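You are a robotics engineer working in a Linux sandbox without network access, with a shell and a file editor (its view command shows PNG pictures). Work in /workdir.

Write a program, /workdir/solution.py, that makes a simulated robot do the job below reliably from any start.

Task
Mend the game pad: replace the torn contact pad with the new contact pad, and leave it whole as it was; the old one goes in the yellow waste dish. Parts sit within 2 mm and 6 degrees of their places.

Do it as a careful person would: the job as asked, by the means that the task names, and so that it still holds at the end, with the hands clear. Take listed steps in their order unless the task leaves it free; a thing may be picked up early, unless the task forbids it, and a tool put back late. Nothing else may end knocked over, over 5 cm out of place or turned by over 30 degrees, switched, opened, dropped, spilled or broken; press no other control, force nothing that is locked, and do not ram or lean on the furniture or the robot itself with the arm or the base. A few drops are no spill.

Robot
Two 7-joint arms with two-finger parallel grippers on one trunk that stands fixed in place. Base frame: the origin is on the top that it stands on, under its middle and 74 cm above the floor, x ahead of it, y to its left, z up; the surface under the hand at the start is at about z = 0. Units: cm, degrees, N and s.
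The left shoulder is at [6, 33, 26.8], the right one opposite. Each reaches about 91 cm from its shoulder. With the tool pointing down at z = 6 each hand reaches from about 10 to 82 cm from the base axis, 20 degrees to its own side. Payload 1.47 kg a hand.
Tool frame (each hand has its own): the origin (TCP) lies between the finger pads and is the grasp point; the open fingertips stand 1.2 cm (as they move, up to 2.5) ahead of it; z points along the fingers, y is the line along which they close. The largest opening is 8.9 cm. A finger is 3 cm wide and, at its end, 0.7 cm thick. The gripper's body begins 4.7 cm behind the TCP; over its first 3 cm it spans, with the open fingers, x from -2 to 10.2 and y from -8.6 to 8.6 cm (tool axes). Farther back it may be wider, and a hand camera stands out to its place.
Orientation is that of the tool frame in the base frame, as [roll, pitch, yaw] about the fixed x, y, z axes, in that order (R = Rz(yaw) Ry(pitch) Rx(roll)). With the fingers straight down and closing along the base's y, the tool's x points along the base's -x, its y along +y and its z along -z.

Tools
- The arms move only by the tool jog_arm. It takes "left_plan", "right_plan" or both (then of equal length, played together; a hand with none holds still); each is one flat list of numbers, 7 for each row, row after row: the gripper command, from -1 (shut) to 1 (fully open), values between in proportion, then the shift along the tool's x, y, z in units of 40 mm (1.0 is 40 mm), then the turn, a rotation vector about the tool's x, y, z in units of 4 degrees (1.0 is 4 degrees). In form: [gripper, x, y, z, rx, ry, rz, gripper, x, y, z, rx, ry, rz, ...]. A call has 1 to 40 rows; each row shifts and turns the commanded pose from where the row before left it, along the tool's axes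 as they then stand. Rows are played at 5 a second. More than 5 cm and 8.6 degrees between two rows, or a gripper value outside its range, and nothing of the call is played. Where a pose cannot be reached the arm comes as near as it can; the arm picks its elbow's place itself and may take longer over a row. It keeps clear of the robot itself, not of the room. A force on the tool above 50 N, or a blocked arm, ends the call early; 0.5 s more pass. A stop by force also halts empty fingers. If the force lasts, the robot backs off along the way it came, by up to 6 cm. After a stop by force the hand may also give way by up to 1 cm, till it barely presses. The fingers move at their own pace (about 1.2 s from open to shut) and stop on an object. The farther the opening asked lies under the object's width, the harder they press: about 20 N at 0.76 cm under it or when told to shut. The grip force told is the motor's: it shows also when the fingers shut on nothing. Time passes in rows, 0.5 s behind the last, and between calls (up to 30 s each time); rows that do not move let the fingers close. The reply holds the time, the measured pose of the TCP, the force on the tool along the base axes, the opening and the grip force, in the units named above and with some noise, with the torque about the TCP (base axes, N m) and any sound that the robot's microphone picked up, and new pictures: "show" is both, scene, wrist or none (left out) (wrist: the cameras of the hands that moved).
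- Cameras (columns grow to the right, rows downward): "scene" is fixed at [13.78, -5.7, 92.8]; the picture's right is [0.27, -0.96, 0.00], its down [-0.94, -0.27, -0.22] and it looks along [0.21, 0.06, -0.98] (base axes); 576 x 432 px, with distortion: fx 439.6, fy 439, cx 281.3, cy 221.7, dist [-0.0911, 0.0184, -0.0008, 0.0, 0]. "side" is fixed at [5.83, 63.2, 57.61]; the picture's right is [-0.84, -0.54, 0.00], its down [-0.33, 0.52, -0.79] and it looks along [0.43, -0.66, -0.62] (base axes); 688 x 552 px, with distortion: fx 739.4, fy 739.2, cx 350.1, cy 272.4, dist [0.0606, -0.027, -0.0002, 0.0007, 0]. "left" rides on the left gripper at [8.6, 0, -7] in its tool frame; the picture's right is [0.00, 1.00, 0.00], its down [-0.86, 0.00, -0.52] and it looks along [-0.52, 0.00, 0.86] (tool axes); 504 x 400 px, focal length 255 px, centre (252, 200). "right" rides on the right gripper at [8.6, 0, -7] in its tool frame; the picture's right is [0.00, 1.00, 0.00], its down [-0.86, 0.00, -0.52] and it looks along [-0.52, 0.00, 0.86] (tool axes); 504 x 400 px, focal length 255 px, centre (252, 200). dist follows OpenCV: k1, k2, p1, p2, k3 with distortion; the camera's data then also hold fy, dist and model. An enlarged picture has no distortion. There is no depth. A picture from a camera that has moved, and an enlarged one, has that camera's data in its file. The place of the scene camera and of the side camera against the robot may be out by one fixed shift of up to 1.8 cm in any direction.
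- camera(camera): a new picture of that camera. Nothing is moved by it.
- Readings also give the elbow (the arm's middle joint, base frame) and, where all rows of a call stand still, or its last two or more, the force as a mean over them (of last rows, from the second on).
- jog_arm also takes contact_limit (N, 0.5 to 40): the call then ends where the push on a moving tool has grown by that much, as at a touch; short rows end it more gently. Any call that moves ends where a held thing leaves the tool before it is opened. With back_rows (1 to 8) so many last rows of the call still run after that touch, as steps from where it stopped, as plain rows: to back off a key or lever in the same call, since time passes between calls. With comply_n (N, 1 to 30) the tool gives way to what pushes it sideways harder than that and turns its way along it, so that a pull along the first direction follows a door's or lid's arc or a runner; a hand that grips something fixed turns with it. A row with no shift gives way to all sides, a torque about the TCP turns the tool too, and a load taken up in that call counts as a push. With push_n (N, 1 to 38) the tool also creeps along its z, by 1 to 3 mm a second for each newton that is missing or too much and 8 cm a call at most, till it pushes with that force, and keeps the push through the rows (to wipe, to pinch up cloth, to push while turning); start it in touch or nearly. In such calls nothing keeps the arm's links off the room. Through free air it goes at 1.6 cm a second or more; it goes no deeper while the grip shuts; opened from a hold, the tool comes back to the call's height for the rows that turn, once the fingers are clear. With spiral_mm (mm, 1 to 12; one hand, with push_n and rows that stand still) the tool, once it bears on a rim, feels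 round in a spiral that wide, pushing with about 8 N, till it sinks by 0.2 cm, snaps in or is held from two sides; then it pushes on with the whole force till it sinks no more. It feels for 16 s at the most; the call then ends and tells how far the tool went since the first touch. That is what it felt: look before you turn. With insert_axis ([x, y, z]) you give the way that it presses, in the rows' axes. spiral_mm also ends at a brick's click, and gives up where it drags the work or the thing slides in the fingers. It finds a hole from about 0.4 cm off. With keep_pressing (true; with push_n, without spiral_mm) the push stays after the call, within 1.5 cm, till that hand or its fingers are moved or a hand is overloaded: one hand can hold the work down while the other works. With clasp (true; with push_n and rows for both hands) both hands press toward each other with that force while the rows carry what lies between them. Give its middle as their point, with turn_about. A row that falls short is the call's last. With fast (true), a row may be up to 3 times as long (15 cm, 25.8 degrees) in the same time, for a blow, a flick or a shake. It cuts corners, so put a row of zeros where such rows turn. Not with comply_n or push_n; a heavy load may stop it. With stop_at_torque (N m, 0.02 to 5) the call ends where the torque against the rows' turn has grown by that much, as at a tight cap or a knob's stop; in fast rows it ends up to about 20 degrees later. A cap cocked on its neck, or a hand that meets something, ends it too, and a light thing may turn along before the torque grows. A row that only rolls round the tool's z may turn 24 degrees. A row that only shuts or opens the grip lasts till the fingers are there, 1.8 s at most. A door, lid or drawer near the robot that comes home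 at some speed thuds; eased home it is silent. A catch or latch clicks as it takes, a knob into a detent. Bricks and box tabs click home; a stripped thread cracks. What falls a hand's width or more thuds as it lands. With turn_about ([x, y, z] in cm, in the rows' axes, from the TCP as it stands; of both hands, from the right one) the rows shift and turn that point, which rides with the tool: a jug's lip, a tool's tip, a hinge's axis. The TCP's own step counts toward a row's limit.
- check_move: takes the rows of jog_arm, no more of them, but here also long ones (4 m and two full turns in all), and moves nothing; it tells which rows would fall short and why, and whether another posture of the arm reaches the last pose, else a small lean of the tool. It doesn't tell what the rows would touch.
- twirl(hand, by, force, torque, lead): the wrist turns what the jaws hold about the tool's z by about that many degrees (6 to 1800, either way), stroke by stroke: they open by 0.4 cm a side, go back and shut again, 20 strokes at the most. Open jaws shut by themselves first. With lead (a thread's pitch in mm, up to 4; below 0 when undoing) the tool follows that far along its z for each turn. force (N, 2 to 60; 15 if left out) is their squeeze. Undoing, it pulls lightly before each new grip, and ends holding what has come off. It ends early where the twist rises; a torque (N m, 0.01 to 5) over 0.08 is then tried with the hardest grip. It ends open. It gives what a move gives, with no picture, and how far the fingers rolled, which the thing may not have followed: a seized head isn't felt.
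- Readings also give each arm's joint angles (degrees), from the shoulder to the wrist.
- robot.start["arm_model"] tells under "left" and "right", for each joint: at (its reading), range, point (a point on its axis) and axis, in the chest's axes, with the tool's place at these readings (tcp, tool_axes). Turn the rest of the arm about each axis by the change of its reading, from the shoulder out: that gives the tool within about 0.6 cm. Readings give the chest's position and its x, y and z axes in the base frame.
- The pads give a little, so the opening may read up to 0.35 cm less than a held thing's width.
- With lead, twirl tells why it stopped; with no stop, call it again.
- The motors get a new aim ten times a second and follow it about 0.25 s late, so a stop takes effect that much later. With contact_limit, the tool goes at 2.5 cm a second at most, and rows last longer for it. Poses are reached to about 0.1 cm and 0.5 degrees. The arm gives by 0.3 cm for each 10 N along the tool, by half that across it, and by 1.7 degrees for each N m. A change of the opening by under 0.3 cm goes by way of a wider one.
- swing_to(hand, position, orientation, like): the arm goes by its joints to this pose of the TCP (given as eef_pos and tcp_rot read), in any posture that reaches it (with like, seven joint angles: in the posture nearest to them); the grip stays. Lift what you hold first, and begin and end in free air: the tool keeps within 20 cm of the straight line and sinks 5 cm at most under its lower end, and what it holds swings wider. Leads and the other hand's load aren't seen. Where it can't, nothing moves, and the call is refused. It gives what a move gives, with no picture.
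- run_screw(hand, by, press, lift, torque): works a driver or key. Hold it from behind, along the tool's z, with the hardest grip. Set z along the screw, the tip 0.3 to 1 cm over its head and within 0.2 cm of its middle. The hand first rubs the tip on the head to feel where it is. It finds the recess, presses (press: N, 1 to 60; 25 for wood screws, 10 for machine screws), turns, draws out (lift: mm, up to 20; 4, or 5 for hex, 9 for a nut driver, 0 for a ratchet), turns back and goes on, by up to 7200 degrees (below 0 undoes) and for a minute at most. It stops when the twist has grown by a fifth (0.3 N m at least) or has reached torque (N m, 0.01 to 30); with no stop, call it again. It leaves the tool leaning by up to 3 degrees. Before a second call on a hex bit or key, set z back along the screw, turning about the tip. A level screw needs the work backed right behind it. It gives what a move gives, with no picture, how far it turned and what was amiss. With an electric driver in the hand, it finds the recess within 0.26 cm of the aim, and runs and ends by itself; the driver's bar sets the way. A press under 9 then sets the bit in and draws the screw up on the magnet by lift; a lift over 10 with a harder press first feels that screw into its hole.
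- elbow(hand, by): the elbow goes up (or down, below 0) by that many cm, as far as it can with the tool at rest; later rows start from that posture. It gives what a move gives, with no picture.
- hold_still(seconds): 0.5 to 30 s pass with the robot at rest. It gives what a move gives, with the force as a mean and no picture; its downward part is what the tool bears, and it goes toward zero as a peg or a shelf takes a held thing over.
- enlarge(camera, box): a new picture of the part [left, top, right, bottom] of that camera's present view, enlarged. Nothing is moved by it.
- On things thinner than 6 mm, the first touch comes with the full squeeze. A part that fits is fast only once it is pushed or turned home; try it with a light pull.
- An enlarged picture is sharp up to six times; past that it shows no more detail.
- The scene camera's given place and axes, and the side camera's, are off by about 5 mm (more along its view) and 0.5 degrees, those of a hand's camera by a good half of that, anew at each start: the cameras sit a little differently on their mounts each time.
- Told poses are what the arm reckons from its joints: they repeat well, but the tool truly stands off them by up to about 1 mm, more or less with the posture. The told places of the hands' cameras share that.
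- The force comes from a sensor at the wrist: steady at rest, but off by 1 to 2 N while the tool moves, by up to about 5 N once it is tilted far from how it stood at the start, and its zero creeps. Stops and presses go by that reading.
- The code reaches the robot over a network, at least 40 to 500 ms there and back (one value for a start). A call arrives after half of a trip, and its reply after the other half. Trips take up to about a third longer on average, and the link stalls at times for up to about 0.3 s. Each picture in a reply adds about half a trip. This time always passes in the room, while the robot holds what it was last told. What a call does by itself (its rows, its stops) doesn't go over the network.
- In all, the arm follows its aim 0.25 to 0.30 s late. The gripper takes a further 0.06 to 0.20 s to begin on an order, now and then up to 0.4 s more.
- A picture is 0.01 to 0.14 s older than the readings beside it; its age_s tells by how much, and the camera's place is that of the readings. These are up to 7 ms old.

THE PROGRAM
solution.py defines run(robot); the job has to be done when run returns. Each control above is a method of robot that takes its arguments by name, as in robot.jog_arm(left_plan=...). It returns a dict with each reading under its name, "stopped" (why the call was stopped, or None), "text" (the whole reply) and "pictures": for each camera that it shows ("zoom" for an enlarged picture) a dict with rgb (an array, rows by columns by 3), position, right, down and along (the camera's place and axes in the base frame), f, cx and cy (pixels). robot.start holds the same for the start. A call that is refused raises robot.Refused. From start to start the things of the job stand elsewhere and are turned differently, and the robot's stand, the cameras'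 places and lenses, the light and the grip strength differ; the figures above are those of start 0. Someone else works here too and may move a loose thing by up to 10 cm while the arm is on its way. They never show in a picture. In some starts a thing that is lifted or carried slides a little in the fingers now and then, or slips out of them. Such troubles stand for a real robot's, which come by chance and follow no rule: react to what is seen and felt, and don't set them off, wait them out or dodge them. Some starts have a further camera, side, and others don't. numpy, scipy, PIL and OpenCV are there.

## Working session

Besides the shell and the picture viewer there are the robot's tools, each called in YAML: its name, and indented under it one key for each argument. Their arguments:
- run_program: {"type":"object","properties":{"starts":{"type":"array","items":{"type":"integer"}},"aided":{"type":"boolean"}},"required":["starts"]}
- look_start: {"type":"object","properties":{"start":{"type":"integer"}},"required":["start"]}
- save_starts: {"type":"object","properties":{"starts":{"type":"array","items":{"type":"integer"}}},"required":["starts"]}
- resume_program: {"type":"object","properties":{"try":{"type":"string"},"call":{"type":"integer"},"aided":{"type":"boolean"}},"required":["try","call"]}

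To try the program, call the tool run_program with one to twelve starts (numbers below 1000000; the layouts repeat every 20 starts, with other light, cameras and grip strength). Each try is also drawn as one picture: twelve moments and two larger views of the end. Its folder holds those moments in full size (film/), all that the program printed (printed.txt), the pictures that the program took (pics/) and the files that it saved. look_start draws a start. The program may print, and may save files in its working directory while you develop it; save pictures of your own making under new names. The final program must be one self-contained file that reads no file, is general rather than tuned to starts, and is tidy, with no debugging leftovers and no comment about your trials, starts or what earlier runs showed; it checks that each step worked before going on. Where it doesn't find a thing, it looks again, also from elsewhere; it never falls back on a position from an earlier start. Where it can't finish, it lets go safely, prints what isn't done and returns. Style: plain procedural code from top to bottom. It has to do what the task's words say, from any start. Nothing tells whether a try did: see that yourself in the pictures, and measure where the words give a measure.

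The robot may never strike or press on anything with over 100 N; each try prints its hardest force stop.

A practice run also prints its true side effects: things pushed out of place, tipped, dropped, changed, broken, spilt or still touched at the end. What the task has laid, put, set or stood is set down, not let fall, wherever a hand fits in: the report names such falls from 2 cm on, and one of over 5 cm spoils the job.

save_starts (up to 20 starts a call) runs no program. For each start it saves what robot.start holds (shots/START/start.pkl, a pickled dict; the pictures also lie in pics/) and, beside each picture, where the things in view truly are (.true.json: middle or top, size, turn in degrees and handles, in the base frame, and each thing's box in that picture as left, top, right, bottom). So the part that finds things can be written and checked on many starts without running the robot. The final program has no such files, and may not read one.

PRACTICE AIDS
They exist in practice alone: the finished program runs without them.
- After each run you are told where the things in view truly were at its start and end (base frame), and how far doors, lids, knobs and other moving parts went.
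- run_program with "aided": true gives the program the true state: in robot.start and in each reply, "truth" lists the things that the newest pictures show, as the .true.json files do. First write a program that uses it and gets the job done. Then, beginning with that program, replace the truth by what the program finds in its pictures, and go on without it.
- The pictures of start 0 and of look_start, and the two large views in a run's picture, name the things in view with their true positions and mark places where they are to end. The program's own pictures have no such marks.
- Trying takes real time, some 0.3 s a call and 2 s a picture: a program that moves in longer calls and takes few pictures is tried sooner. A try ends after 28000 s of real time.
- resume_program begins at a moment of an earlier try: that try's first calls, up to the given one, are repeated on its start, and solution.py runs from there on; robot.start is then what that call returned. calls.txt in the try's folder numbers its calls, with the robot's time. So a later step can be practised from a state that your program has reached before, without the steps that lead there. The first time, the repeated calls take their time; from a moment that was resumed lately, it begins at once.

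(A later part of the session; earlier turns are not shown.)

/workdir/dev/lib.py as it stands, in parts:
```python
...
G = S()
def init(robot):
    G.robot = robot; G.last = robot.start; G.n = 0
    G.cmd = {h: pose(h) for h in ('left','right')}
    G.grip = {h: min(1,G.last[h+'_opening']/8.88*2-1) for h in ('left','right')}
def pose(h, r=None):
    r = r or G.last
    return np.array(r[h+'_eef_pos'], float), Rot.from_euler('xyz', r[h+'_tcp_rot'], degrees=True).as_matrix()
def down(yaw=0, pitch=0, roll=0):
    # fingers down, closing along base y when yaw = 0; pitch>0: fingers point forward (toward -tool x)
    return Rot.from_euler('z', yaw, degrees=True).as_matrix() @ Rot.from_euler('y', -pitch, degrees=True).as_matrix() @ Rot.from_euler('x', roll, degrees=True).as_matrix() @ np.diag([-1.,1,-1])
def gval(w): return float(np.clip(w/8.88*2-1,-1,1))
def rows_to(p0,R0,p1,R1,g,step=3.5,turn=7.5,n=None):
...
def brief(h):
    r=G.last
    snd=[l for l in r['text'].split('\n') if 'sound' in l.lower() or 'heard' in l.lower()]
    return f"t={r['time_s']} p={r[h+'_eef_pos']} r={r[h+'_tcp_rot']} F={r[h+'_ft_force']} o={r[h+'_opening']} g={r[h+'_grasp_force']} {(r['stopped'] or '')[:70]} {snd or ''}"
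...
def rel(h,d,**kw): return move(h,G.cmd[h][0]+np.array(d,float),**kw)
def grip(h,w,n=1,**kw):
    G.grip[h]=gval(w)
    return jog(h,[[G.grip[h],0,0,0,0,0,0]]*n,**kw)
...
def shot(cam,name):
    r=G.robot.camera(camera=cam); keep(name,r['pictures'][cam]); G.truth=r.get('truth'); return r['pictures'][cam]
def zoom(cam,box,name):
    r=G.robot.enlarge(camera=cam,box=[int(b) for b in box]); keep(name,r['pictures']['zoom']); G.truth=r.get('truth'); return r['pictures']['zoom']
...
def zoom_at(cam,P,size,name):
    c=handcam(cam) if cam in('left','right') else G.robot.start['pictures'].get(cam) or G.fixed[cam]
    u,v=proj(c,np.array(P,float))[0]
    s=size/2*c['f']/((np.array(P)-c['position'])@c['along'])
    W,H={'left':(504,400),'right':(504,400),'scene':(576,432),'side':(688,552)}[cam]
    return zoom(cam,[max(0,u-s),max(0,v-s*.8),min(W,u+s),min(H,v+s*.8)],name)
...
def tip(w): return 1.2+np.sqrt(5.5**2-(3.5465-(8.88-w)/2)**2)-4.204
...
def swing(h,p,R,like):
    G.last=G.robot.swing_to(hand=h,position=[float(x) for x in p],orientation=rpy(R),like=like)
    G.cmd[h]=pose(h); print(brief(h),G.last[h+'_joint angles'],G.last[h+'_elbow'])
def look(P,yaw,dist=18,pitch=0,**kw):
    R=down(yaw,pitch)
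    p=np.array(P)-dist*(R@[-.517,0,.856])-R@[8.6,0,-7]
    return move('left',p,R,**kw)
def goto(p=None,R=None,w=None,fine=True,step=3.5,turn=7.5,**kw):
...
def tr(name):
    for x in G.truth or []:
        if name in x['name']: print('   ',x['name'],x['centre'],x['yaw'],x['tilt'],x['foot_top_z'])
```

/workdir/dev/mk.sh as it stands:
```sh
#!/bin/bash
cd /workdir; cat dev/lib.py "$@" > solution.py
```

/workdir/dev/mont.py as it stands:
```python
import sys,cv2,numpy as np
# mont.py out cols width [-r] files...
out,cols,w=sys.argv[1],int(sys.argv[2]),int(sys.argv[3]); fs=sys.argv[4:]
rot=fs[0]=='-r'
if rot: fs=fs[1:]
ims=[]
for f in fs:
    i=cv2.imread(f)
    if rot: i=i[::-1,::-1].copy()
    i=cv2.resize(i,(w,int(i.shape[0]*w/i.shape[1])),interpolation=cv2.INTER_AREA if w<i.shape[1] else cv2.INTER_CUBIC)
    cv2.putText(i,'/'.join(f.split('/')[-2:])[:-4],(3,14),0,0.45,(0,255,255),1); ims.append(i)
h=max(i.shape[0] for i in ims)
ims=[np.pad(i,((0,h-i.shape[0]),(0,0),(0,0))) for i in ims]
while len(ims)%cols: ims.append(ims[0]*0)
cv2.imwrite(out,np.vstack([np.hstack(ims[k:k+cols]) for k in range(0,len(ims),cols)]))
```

View /workdir/pics/m.png

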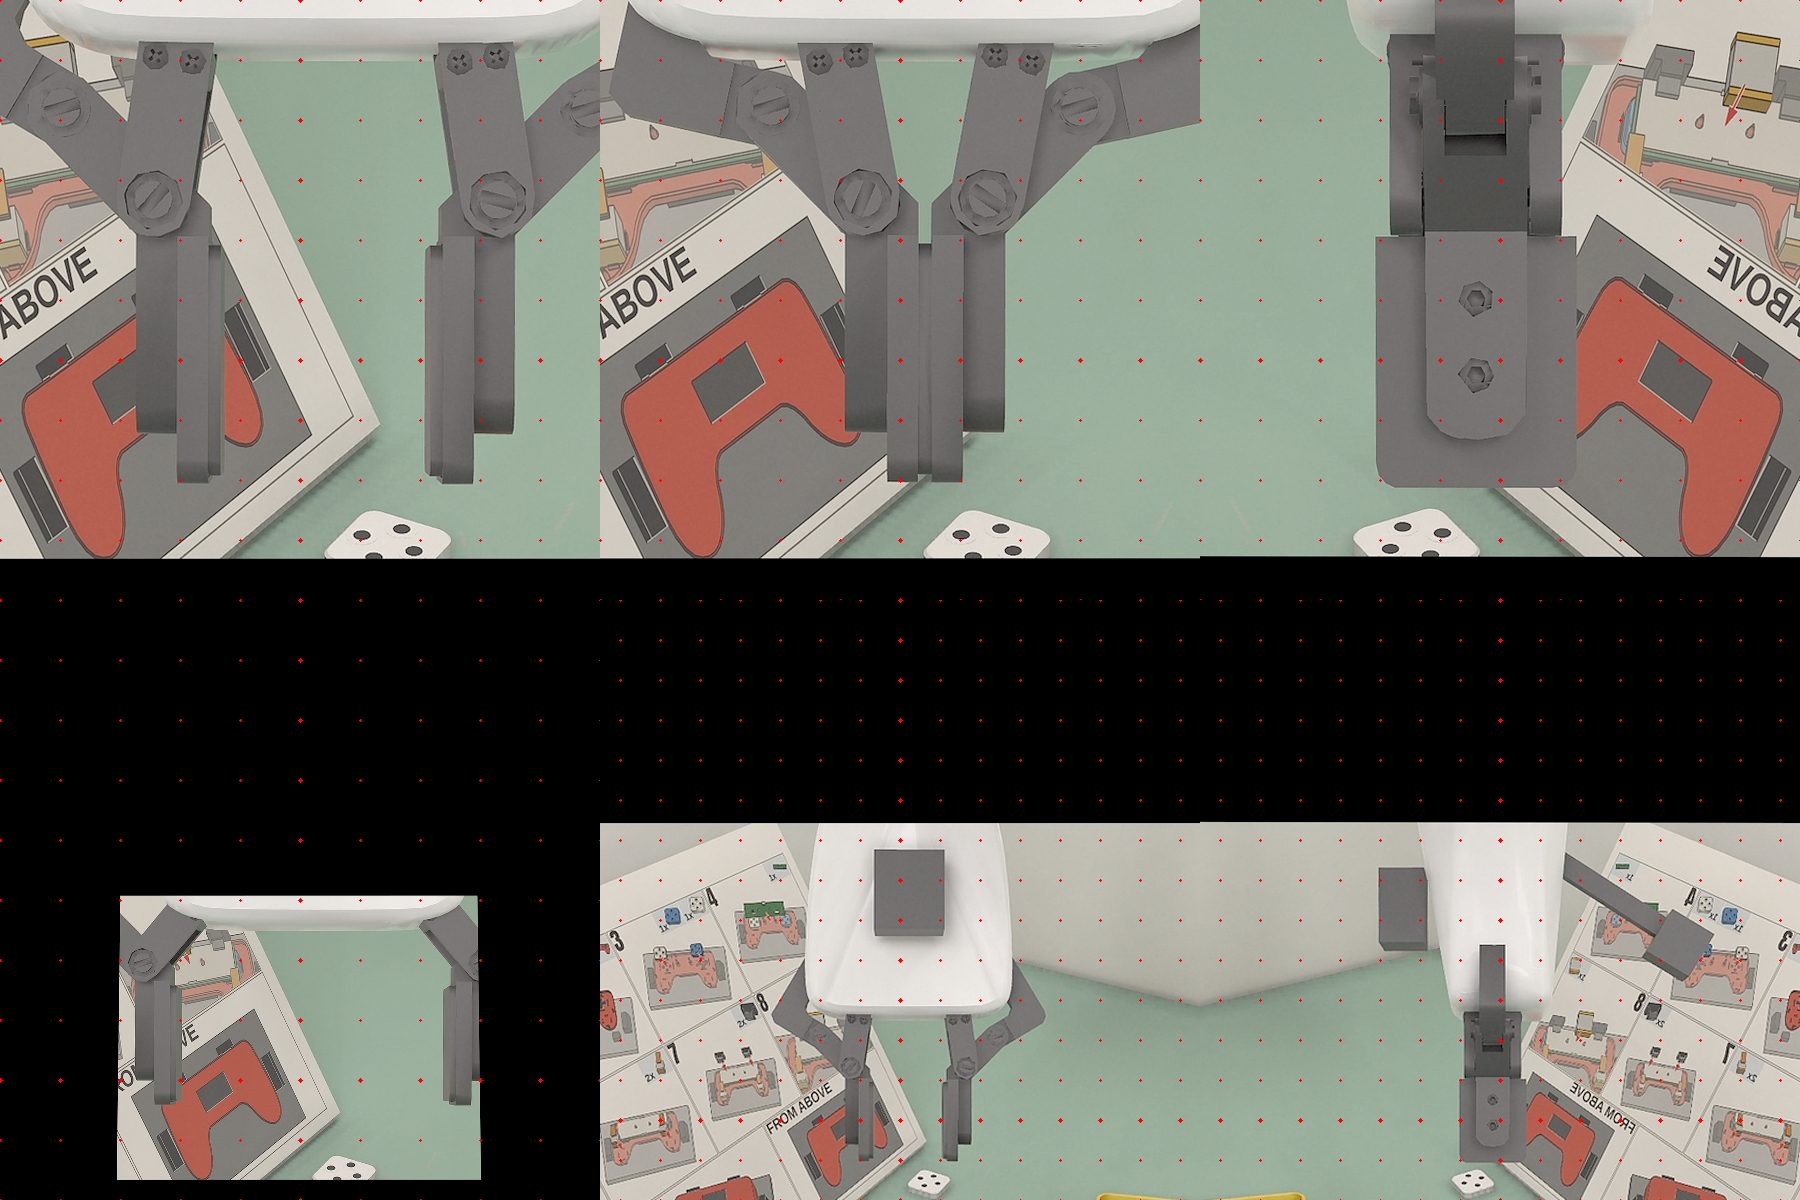

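```bash
cd /workdir; cat > dev/e8.py <<'E'
O=np.array([37.0,6.0])
def pick(n,p,R,w,wo):
    print('== pick',n)
    goto([*pose('left')[0][:2],9],fine=False,quiet=True)
    goto([p[0],p[1],9],R,w=wo,fine=False,quiet=True)
    goto([p[0],p[1],p[2]+1.2],step=1,quiet=True)
    r=rel('left',[0,0,-1.2],step=.3,contact_limit=4)
    grip('left',w-.45,n=1)
    rel('left',[0,0,.4],hold=1)
    goto([p[0],p[1],9],step=1,fine=False)
    zoom('left',[126,150,378,350],n+'_b')
def put(n,p,yaw,wo,tn,up=1.3):
    print('== put',n,p)
    goto([p[0],p[1],9],down(yaw),fine=False,quiet=True)
    goto([p[0],p[1],p[2]+up],step=1)
    rel('left',[0,0,-up-.3],contact_limit=3,step=.15)
    zoom('left',[126,150,378,350],n+'_d'); tr(tn)
    for i in range(2): rel('left',[0,0,-.1],hold=2)
    grip('left',wo,n=1)
    rel('left',[0,0,5],step=1.5)
    zoom('left',[126,80,378,280],n+'_e'); tr(tn)
def run(robot):
    init(robot)
    goto([37,10.4,12],down(90),fine=False)
    pick('torn',[36.97,10.4,2.47+tip(2.8)],down(90),2.8,3.15)
    goto([30.5,-11.3,9],down(22),fine=False)
    goto([30.5,-11.3,4.2],fine=False)
    rel('left',[0,0,-1.5],contact_limit=2,step=.15)
    grip('left',3.6); rel('left',[0,0,6],step=1.5); zoom('left',[126,80,378,280],'dish'); tr('torn')
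    look([37,6,3.5],0,18,-31,w=8.8); zoom_at('left',[36,6,3.5],15,'empty');zoom_at('left',[37,10.4,2.5],6,'seat')
    goto(R=down(0),fine=False)
    pick('new',[50.4,-9.7,.3+tip(2.8)],down(94),2.8,4.2)
    put('new',[37,10.4,2.5+tip(2.8)],90,3.15,'new')
    pick('board',[37.9,29.4,1.2-.15+tip(3.6)],down(90),3.6,4.6)
    put('boardflat',[20,18,tip(3.6)+.1],90,4.6,'board')
    pick('boardflat',[20,18,tip(3.6)+.0],down(90),3.6,4.6); tr('board')
    print(robot.check_move(left_plan=[float(x) for r in rows_to(*pose('left'),np.array([27.9,34.5,3.4]),down(90),0) for x in r])['text'])
E
dev/mk.sh dev/e8.py
```

```text
(no output)
```

resume_program:
  try: "runs/006_start0"
  call: 220
  aided: true

```text
start 0: the program ran to its end; ended at 412 s after 66 calls; force stops 0; side effects: none; picture: runs/009_start0/film.png
truly, at the start (base frame, cm): new contact pad middle [50.4, -9.7, 0.3], turned -86.0 degrees; game pad front shell middle [35.2, 6.0, 2.9], turned -90.0 degrees; shoulder key middle [39.1, 9.8, 3.1], turned -90.0 degrees; shoulder key middle [39.1, 2.2, 3.1], turned -90.0 degrees; game pad rear shell middle [35.2, 6.0, 3.7], turned -90.0 degrees; yellow waste dish top [30.5, -11.3, 0.4], turned 22.0 degrees; waste dish middle [30.5, -11.3, 1.2], turned 22.0 degrees; game pad leaflet middle [63.6, 6.0, 13.3], turned -90.0 degrees; parts mat middle [37.2, 29.5, 0.6], turned -90.0 degrees
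truly, at the end (base frame, cm): new contact pad middle [37.2, 10.4, 2.7], turned -90.0 degrees; arrow key rubber middle [37.0, 1.6, 2.5], turned -90.0 degrees; game pad board middle [19.8, 17.9, 0.2], turned -87.0 degrees; game pad front shell middle [35.2, 6.0, 2.9], turned -90.0 degrees; inner frame middle [22.0, 1.0, 0.3], turned -90.0 degrees; rumble motor middle [30.9, 21.5, 1.2], turned -90.0 degrees; rumble motor middle [25.0, 11.9, 0.8], turned -91.0 degrees; shoulder key middle [43.7, 15.4, 0.9], turned -90.0 degrees; shoulder key middle [43.6, 7.9, 0.9], turned -90.0 degrees; pouch cell middle [44.0, 19.8, 0.8], turned -91.0 degrees; game pad rear shell middle [45.7, 31.1, 1.5], turned -90.0 degrees; torn contact pad middle [30.7, -11.2, 0.7], turned -158.0 degrees; yellow waste dish top [30.5, -11.3, 0.4], turned 22.0 degrees; parts mat middle [37.2, 29.5, 0.6], turned -90.0 degrees; waste dish middle [30.5, -11.3, 1.2], turned 22.0 degrees; game pad leaflet middle [63.6, 6.0, 13.3], turned -90.0 degrees
.69, 3.22] r=[-179.8, -0.3, -86.3] F=[-0.1, -0.1, -0.1] o=2.79 g=9.7  
t=355.4 p=[50.41, -9.67, 8.9] r=[179.7, 0.4, -85.8] F=[0.3, -0.2, 0.2] o=2.79 g=9.9  
== put new [37, 10.4, np.float64(4.97262831950462)]
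t=359.8 p=[36.95, 10.33, 8.89] r=[-179.9, -0.2, -90.0] F=[-0.4, -0.2, 0.0] o=2.37 g=0.1 stopped in row 1 (left hand): the held thing left the tool; the comman 
t=363.0 p=[36.94, 10.36, 7.26] r=[-179.9, -0.2, -90.0] F=[0.2, -0.5, 0.4] o=2.37 g=0.0  
    new contact pad [37.2, 10.4, 2.7] -90.0 5 [2.2, 3.1]
t=364.9 p=[36.95, 10.34, 7.16] r=[-179.8, -0.2, -90.0] F=[0.2, -0.4, 0.3] o=2.37 g=0.1  
t=366.4 p=[36.96, 10.35, 7.08] r=[-179.8, -0.2, -90.0] F=[0.2, -0.5, 0.4] o=2.37 g=0.1  
t=367.8 p=[36.96, 10.35, 7.08] r=[-179.8, -0.2, -90.0] F=[0.2, -0.3, 0.5] o=3.15 g=0.1  
t=369.5 p=[36.98, 10.36, 12.04] r=[-179.8, -0.3, -90.0] F=[0.1, -0.3, 0.2] o=3.15 g=0.0  
    new contact pad [37.2, 10.4, 2.7] -90.0 5 [2.2, 3.1]
== pick board
t=377.9 p=[37.86, 29.39, 3.47] r=[-180.0, 0.1, -90.0] F=[0.0, -0.3, 0.2] o=4.56 g=0.1  
t=379.4 p=[37.86, 29.4, 3.48] r=[-180.0, 0.0, -90.0] F=[0.0, -0.4, 0.4] o=3.6 g=10.4  
t=380.7 p=[37.88, 29.42, 3.9] r=[-179.9, 0.0, -90.0] F=[0.0, -0.3, 0.4] o=3.6 g=10.3  
t=382.8 p=[37.88, 29.44, 9.01] r=[-180.0, 0.0, -90.0] F=[0.3, -0.5, 0.1] o=3.6 g=9.9  
== put boardflat [20, 18, np.float64(2.5207818158890043)]
t=388.3 p=[19.97, 18.05, 3.87] r=[-179.9, 0.2, -90.0] F=[0.0, -0.4, 0.5] o=3.09 g=0.1  
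t=390.9 p=[20.01, 18.01, 2.89] r=[-179.8, 0.1, -90.0] F=[0.2, -0.3, 1.0] o=3.09 g=0.3 stopped in row 9 (left hand): the force on the tool changed by as much 
    game pad board [20.4, 18.0, 0.2] -85.0 0 [0.0, 0.4]
t=392.8 p=[20.03, 18.0, 2.87] r=[-179.7, 0.1, -90.0] F=[-0.7, 0.3, 3.3] o=3.09 g=0.0  
t=394.3 p=[20.1, 17.96, 2.85] r=[-179.6, 0.1, -89.9] F=[-0.1, 1.1, 5.4] o=3.09 g=0.4  
t=396.3 p=[20.1, 17.95, 2.88] r=[-179.5, 0.1, -89.9] F=[0.0, -0.2, 0.4] o=4.56 g=0.0  
t=398.0 p=[19.96, 17.99, 7.71] r=[-179.5, 0.1, -90.0] F=[0.1, -0.2, 0.4] o=4.56 g=0.1  
    game pad board [20.4, 17.9, 0.2] -85.0 0 [0.0, 0.4]
== pick boardflat
t=405.8 p=[20.09, 17.9, 2.42] r=[179.9, 0.2, -89.9] F=[-0.4, -0.2, 0.7] o=4.56 g=0.1  
t=407.3 p=[20.18, 17.83, 2.61] r=[179.9, 0.1, -90.4] F=[0.3, 0.5, 5.8] o=3.27 g=2.8  
t=408.7 p=[20.04, 17.89, 2.83] r=[179.9, 0.1, -90.4] F=[0.0, -0.2, 0.4] o=3.15 g=0.0  
t=410.9 p=[20.02, 18.05, 8.96] r=[179.9, 0.1, -90.0] F=[0.2, -0.2, 0.5] o=3.15 g=0.0  
    game pad board [19.8, 17.9, 0.2] -87.0 0 [0.0, 0.4]
every row is in reach
```

```bash
cd /workdir; sed -e 's/stopped in row \([0-9]*\) (left hand): the force on the tool changed by as/STOP\1/' runs/009_start0/printed.txt | grep -v "{'name" | cut -c1-170 | head -28 ; sed -n '/^220/,$p' runs/009_start0/calls.txt | tr '\n' ';'; cd runs/009_start0; python3 ../../dev/mont.py ../../pics/m.png 4 500 torn_?.png dish.png empty.png seat.png new_?.png board*.png
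```

```text
t=313.0 p=[36.99, 10.35, 12.03] r=[-179.9, -0.2, -89.8] F=[0.4, -0.3, 0.1] o=8.76 g=0.0  
== pick torn
t=320.2 p=[36.97, 10.31, 4.99] r=[-179.9, -0.1, -89.9] F=[-0.2, -0.1, 0.7] o=3.12 g=0.0  
t=321.5 p=[36.99, 10.3, 5.01] r=[-180.0, 0.3, -89.8] F=[-0.8, 0.2, 2.8] o=2.79 g=9.7  
t=322.8 p=[36.94, 10.31, 5.38] r=[-180.0, 0.3, -89.8] F=[0.1, 0.0, -0.1] o=2.79 g=9.7  
t=324.6 p=[36.97, 10.39, 8.98] r=[179.7, 0.1, -90.4] F=[-0.1, -0.4, 0.2] o=2.79 g=9.6  
t=327.9 p=[30.55, -11.36, 9.02] r=[-179.7, 0.1, -157.7] F=[-0.1, -0.2, 0.0] o=2.79 g=9.7  
t=329.2 p=[30.55, -11.19, 4.19] r=[-180.0, 0.0, -158.1] F=[-0.1, -0.3, 0.3] o=2.79 g=10.2  
t=331.9 p=[30.55, -11.24, 3.23] r=[-180.0, 0.0, -158.1] F=[0.2, -0.3, 0.6] o=2.79 g=9.9 STOP9 much 
t=333.2 p=[30.55, -11.24, 3.22] r=[-180.0, 0.0, -158.1] F=[0.0, -0.4, 0.3] o=3.63 g=0.0  
t=334.9 p=[30.53, -11.21, 9.24] r=[-179.9, 0.0, -158.1] F=[-0.1, -0.2, 0.4] o=3.63 g=0.0  
    torn contact pad [30.7, -11.2, 0.7] -158.0 0 [0.4, 1.0]
t=337.4 p=[40.65, 6.02, 11.09] r=[-179.9, -31.0, 179.8] F=[0.1, -0.2, -0.3] o=8.79 g=0.1  
t=340.3 p=[40.8, 6.05, 11.06] r=[-180.0, 0.1, -179.9] F=[0.2, -0.1, 0.1] o=8.79 g=0.1  
== pick new
t=349.9 p=[50.36, -9.71, 2.79] r=[-179.8, -0.3, -86.3] F=[0.1, -0.2, 0.7] o=4.17 g=0.1  
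t=352.0 p=[50.37, -9.71, 2.83] r=[-179.8, -0.3, -86.3] F=[0.0, -0.3, 0.6] o=2.79 g=9.7  
t=353.3 p=[50.36, -9.69, 3.22] r=[-179.8, -0.3, -86.3] F=[-0.1, -0.1, -0.1] o=2.79 g=9.7  
t=355.4 p=[50.41, -9.67, 8.9] r=[179.7, 0.4, -85.8] F=[0.3, -0.2, 0.2] o=2.79 g=9.9  
== put new [37, 10.4, np.float64(4.97262831950462)]
t=359.8 p=[36.95, 10.33, 8.89] r=[-179.9, -0.2, -90.0] F=[-0.4, -0.2, 0.0] o=2.37 g=0.1 stopped in row 1 (left hand): the held thing left the tool; the comman 
t=363.0 p=[36.94, 10.36, 7.26] r=[-179.9, -0.2, -90.0] F=[0.2, -0.5, 0.4] o=2.37 g=0.0  
    new contact pad [37.2, 10.4, 2.7] -90.0 5 [2.2, 3.1]
t=364.9 p=[36.95, 10.34, 7.16] r=[-179.8, -0.2, -90.0] F=[0.2, -0.4, 0.3] o=2.37 g=0.1  
t=366.4 p=[36.96, 10.35, 7.08] r=[-179.8, -0.2, -90.0] F=[0.2, -0.5, 0.4] o=2.37 g=0.1  
t=367.8 p=[36.96, 10.35, 7.08] r=[-179.8, -0.2, -90.0] F=[0.2, -0.3, 0.5] o=3.15 g=0.1  
t=369.5 p=[36.98, 10.36, 12.04] r=[-179.8, -0.3, -90.0] F=[0.1, -0.3, 0.2] o=3.15 g=0.0  
    new contact pad [37.2, 10.4, 2.7] -90.0 5 [2.2, 3.1]
220 309.3 s enlarge;221 313.0 s jog_arm;222 314.1 s jog_arm;223 315.8 s jog_arm;224 317.3 s jog_arm;225 318.3 s jog_arm;226 320.2 s jog_arm;227 321.5 s jog_arm;228 322.8 s jog_arm;229 324.6 s jog_arm;230 324.9 s enlarge;231 327.9 s jog_arm;232 329.2 s jog_arm;233 331.9 s jog_arm;234 333.2 s jog_arm;235 334.9 s jog_arm;236 335.2 s enlarge;237 337.4 s jog_arm;238 337.7 s enlarge;239 338.3 s enlarge;240 340.3 s jog_arm;241 341.4 s jog_arm;242 345.0 s jog_arm;243 346.9 s jog_arm;244 348.0 s jog_arm;245 349.9 s jog_arm;246 352.0 s jog_arm;247 353.3 s jog_arm;248 355.4 s jog_arm;249 355.7 s enlarge;250 358.8 s jog_arm;251 359.8 s jog_arm;252 363.0 s jog_arm;253 363.3 s enlarge;254 364.9 s jog_arm;255 366.4 s jog_arm;256 367.8 s jog_arm;257 369.5 s jog_arm;258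 369.8 s enlarge;259 371.1 s jog_arm;260 373.1 s jog_arm;261 375.0 s jog_arm;262 376.1 s jog_arm;263 377.9 s jog_arm;264 379.4 s jog_arm;265 380.7 s jog_arm;266 382.8 s jog_arm;267 383.2 s enlarge;268 386.1 s jog_arm;269 388.3 s jog_arm;270 390.9 s jog_arm;271 391.2 s enlarge;272 392.8 s jog_arm;273 394.3 s jog_arm;274 396.3 s jog_arm;275 398.0 s jog_arm;276 398.3 s enlarge;277 399.6 s jog_arm;278 400.7 s jog_arm;279 402.8 s jog_arm;280 403.9 s jog_arm;281 405.8 s jog_arm;282 407.3 s jog_arm;283 408.7 s jog_arm;284 410.9 s jog_arm;285 411.3 s enlarge;286 411.8 s check_move;
```

View /workdir/pics/m.png

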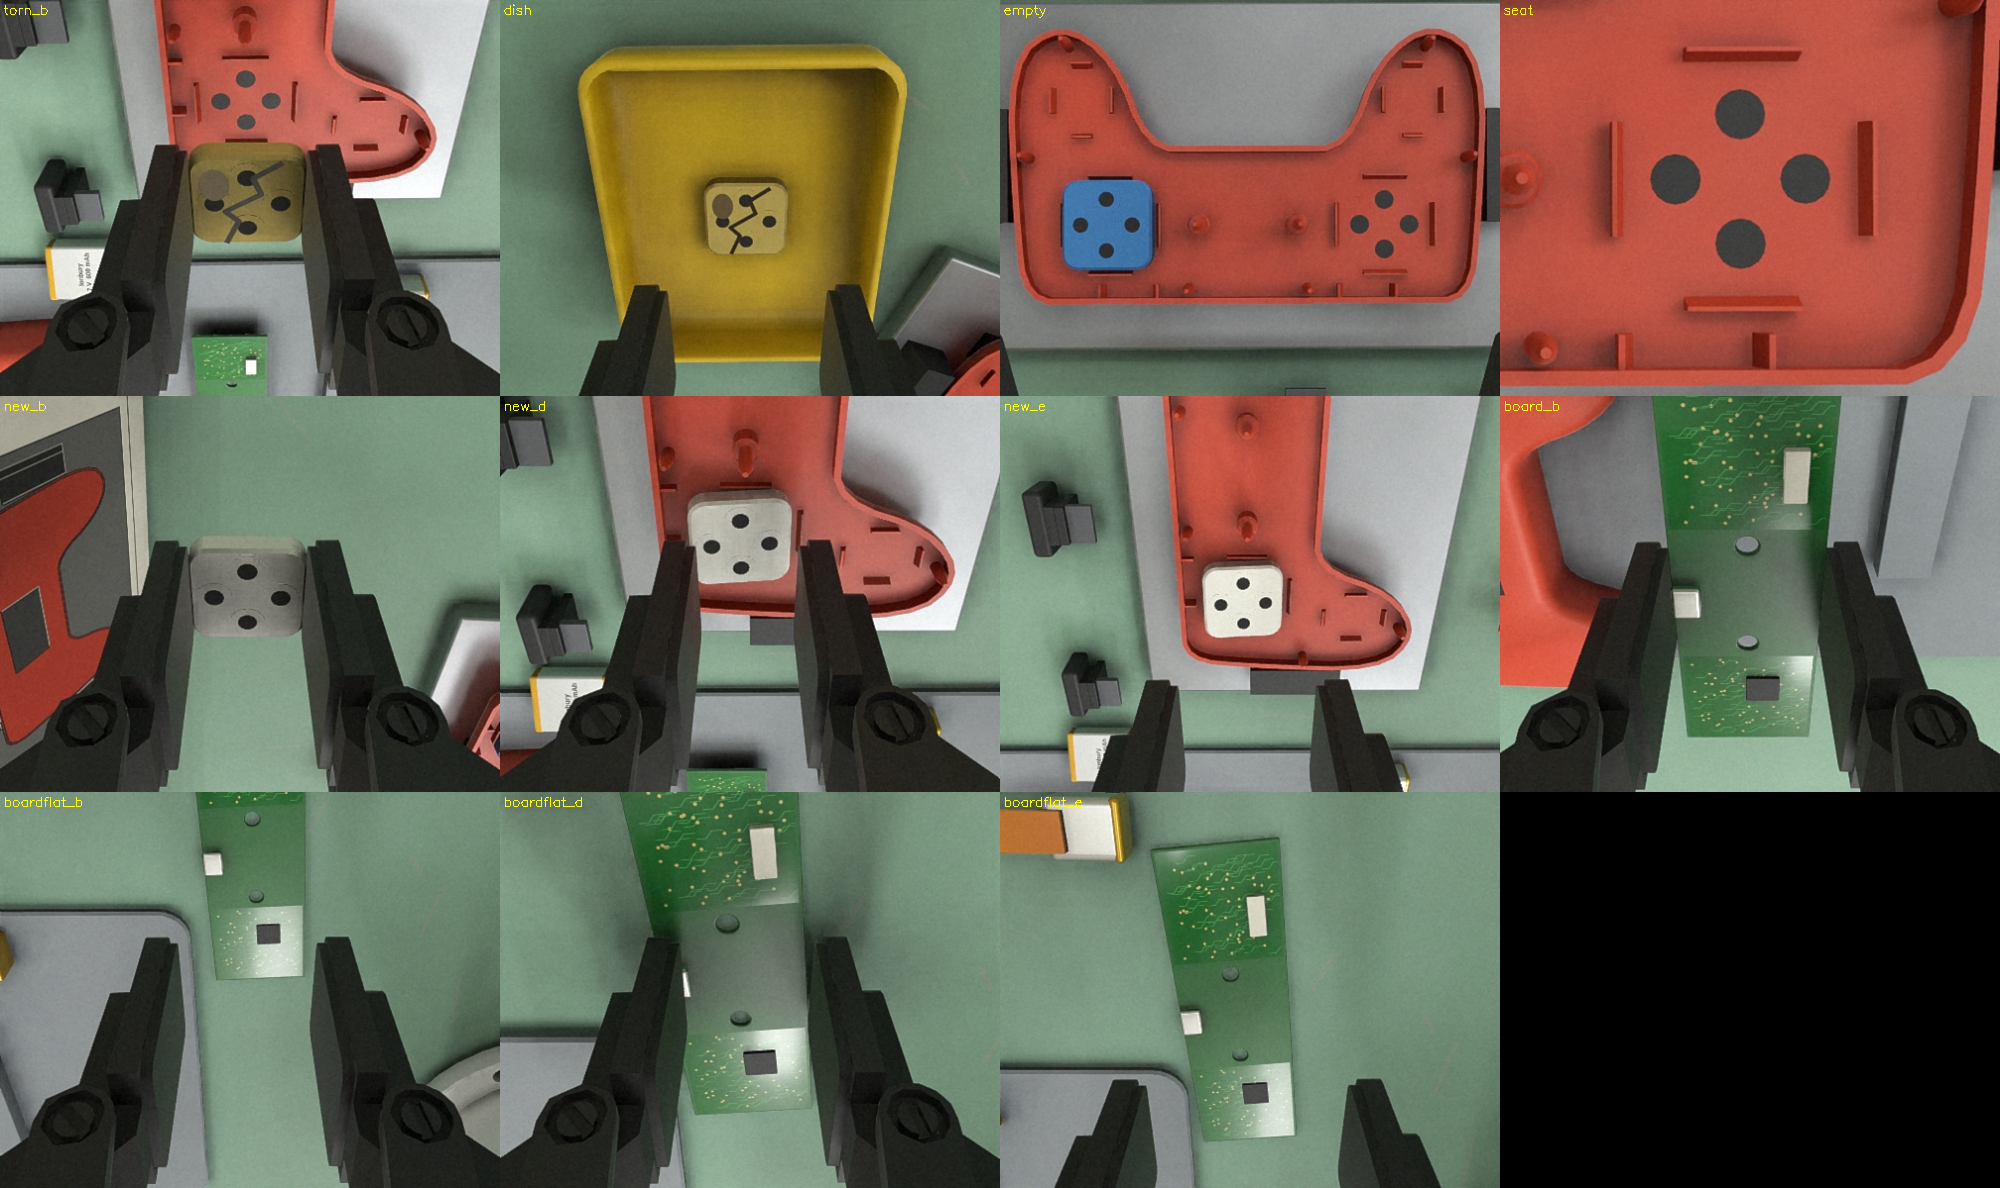

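```bash
cd /workdir; python3 - <<'E'
s=open('/workdir/dev/e8.py').read()
s=s[:s.index('def run(')]
open('/workdir/dev/pp.py','w').write(s)
E
cat > dev/e9.py <<'E'
def run(robot):
    init(robot); G.grip['left']=gval(3.15)
    for i in range(2):
        G.last=robot.hold_still(seconds=10); print(brief('left'))
        zoom('left',[189,220,315,320],f'h{i}'); tr('board')
    for i in range(8):
        r=goto([[20,18,9],[37.9,22,9]][i%2],down(90),fine=False)
        zoom('left',[189,220,315,320],f'c{i}'); tr('board')
        if G.last['left_opening']<3.4: break
E
dev/mk.sh dev/pp.py dev/e9.py
```

```text
(no output)
```

resume_program:
  try: "runs/009_start0"
  call: 267
  aided: true

```text
start 0: the program ran to its end; ended at 429 s after 20 calls; force stops 0; side effects: gp board is still touched; picture: runs/010_start0/film.png
truly, at the start (base frame, cm): new contact pad middle [50.4, -9.7, 0.3], turned -86.0 degrees; game pad front shell middle [35.2, 6.0, 2.9], turned -90.0 degrees; shoulder key middle [39.1, 9.8, 3.1], turned -90.0 degrees; shoulder key middle [39.1, 2.2, 3.1], turned -90.0 degrees; game pad rear shell middle [35.2, 6.0, 3.7], turned -90.0 degrees; yellow waste dish top [30.5, -11.3, 0.4], turned 22.0 degrees; waste dish middle [30.5, -11.3, 1.2], turned 22.0 degrees; game pad leaflet middle [63.6, 6.0, 13.3], turned -90.0 degrees; parts mat middle [37.2, 29.5, 0.6], turned -90.0 degrees
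truly, at the end (base frame, cm): new contact pad middle [37.0, 10.4, 2.5], turned -90.0 degrees; arrow key rubber middle [37.0, 1.6, 2.5], turned -90.0 degrees; game pad board middle [37.9, 21.8, 7.5], turned -90.0 degrees; game pad front shell middle [35.2, 6.0, 2.9], turned -90.0 degrees; inner frame middle [22.0, 1.0, 0.3], turned -90.0 degrees; rumble motor middle [30.9, 21.5, 1.2], turned -90.0 degrees; rumble motor middle [25.0, 12.0, 0.8], turned -90.0 degrees; shoulder key middle [43.7, 15.4, 0.9], turned -90.0 degrees; shoulder key middle [43.6, 7.9, 0.9], turned -90.0 degrees; pouch cell middle [44.0, 19.8, 0.8], turned -90.0 degrees; game pad rear shell middle [45.7, 31.1, 1.5], turned -90.0 degrees; torn contact pad middle [30.7, -11.2, 0.7], turned -158.0 degrees; yellow waste dish top [30.5, -11.3, 0.4], turned 22.0 degrees; parts mat middle [37.2, 29.5, 0.6], turned -90.0 degrees; game pad leaflet middle [63.6, 6.0, 13.3], turned -90.0 degrees; waste dish middle [30.5, -11.3, 1.2], turned 22.0 degrees
t=395.7 p=[38.05, 29.56, 8.2] r=[180.0, 0.0, -89.9] F=[0.1, 0.1, 0.5] o=3.57 g=9.8  
    game pad board [38.1, 29.5, 6.8] -90.0 1 [6.5, 7.0]
t=407.1 p=[38.05, 29.56, 8.2] r=[180.0, 0.0, -89.9] F=[-0.2, -0.1, 0.2] o=3.57 g=10.2  
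    game pad board [38.1, 29.5, 6.8] -90.0 1 [6.5, 7.0]
t=410.0 p=[19.9, 18.01, 9.02] r=[180.0, 0.0, -89.9] F=[0.0, -0.3, 0.4] o=3.57 g=9.5  
    game pad board [19.9, 17.9, 7.6] -90.0 1 [7.4, 7.8]
t=412.8 p=[38.04, 21.88, 8.95] r=[179.9, 0.0, -90.3] F=[-0.3, -0.3, 0.1] o=3.57 g=9.7  
    game pad board [38.1, 21.8, 7.5] -90.0 1 [7.3, 7.7]
t=415.4 p=[19.95, 18.05, 8.96] r=[179.9, 0.0, -89.8] F=[0.0, 0.1, 0.4] o=3.57 g=9.7  
    game pad board [20.0, 18.0, 7.5] -90.0 0 [7.3, 7.8]
t=418.0 p=[37.99, 21.92, 9.11] r=[-179.9, 0.0, -89.9] F=[0.1, 0.2, 0.5] o=3.57 g=9.4  
    game pad board [37.9, 21.9, 7.7] -90.0 1 [7.4, 7.9]
t=420.6 p=[19.89, 18.08, 8.98] r=[-180.0, 0.0, -90.3] F=[0.3, 0.0, 0.1] o=3.57 g=9.5  
    game pad board [19.9, 18.0, 7.6] -90.0 0 [7.3, 7.8]
t=423.2 p=[37.93, 22.03, 8.98] r=[179.9, 0.1, -89.9] F=[-0.1, 0.1, 0.3] o=3.57 g=10.4  
    game pad board [37.9, 22.0, 7.6] -90.0 1 [7.3, 7.8]
t=425.8 p=[19.99, 18.03, 8.97] r=[180.0, 0.1, -89.9] F=[0.5, 0.1, 0.3] o=3.57 g=9.8  
    game pad board [20.0, 17.9, 7.5] -90.0 1 [7.3, 7.8]
t=428.4 p=[37.88, 21.92, 8.98] r=[-179.9, -0.2, -90.0] F=[0.1, -0.2, 0.5] o=3.57 g=9.5  
    game pad board [37.9, 21.8, 7.6] -90.0 1 [7.3, 7.8]
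```

```bash
cd /workdir; cat >> dev/lib.py <<'E'
def find(name):
    return [x for x in (G.truth or []) if name in x['name'] and 'centre' in x]
def home():
    swing('right',[46.29,-35.11,47.13],Rot.from_euler('xyz',[180,0,160],degrees=True).as_matrix(),[-3,-8,0,85,0,103,-163])
    swing('left',[38.57,14.2,30.07],down(90),[30,-20,0,125,0,75,-60])
E
cat > dev/e10.py <<'E'
def inhand(n):
    zoom('left',[126,100,378,400],'x'); t=find(n)
    if not t: return None
    p,R=pose('left'); t=t[0]
    return np.round(R.T@(np.array(t['centre'])-p),2).tolist(), round((t['yaw']-G.last['left_tcp_rot'][2]+180)%360-180), t['tilt'], G.last['left_opening']
def run(robot):
    init(robot); G.truth=robot.start['truth']
    O=np.array(find('front')[0]['centre'][:2])+[1.85,0]
    t=find('new')[0]
    home()
    q=dict(quiet=True)
    for i in range(12):
        for k in range(3):
            yaw=(t['yaw']-45)%90+45
            goto([*t['centre'][:2],10],down(yaw),w=4.5,fine=False,**q)
            shot('left',f'o{i}'); t2=find('new')
            if not t2: shot('scene','s'); t2=find('new')
            if not t2: print('lost'); return
            t2=t2[0]; d=np.linalg.norm(np.array(t2['centre'])-t['centre']); t=t2
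            if d<.3: break
            print('MOVED',d,t)
        goto([*t['centre'][:2],t['foot_top_z'][0]+.12+tip(2.8)],step=1.5,fine=False,**q)
        grip('left',2.3 if i%2 else 1.8,**q)
        a=inhand('new')
        r=goto([*t['centre'][:2],8],fine=False,**q); st=[r['stopped']]
        b=inhand('new')
        dst=O+([9,17] if i%2 else [9,30])
        if not r['stopped']: r=goto([*dst,8],down(90),fine=False,**q); st.append(r['stopped'])
        c=inhand('new')
        if not r['stopped']: r=goto([*dst,3.8],fine=False,**q); st.append(r['stopped'])
        d=inhand('new')
        print(i,G.last['time_s'],a,b,c,d,[s for s in st if s])
        if not r['stopped']: rel('left',[0,0,-1.2],contact_limit=2,step=.2,**q)
        grip('left',4.5,**q); rel('left',[0,0,5],**q); shot('left','x')
        t=(find('new') or [t])[0]
        if any(st): print('  ->',t['centre'],t['yaw'],t['tilt'],G.last['left_eef_pos'])
E
dev/mk.sh dev/e10.py
```

```text
(no output)
```

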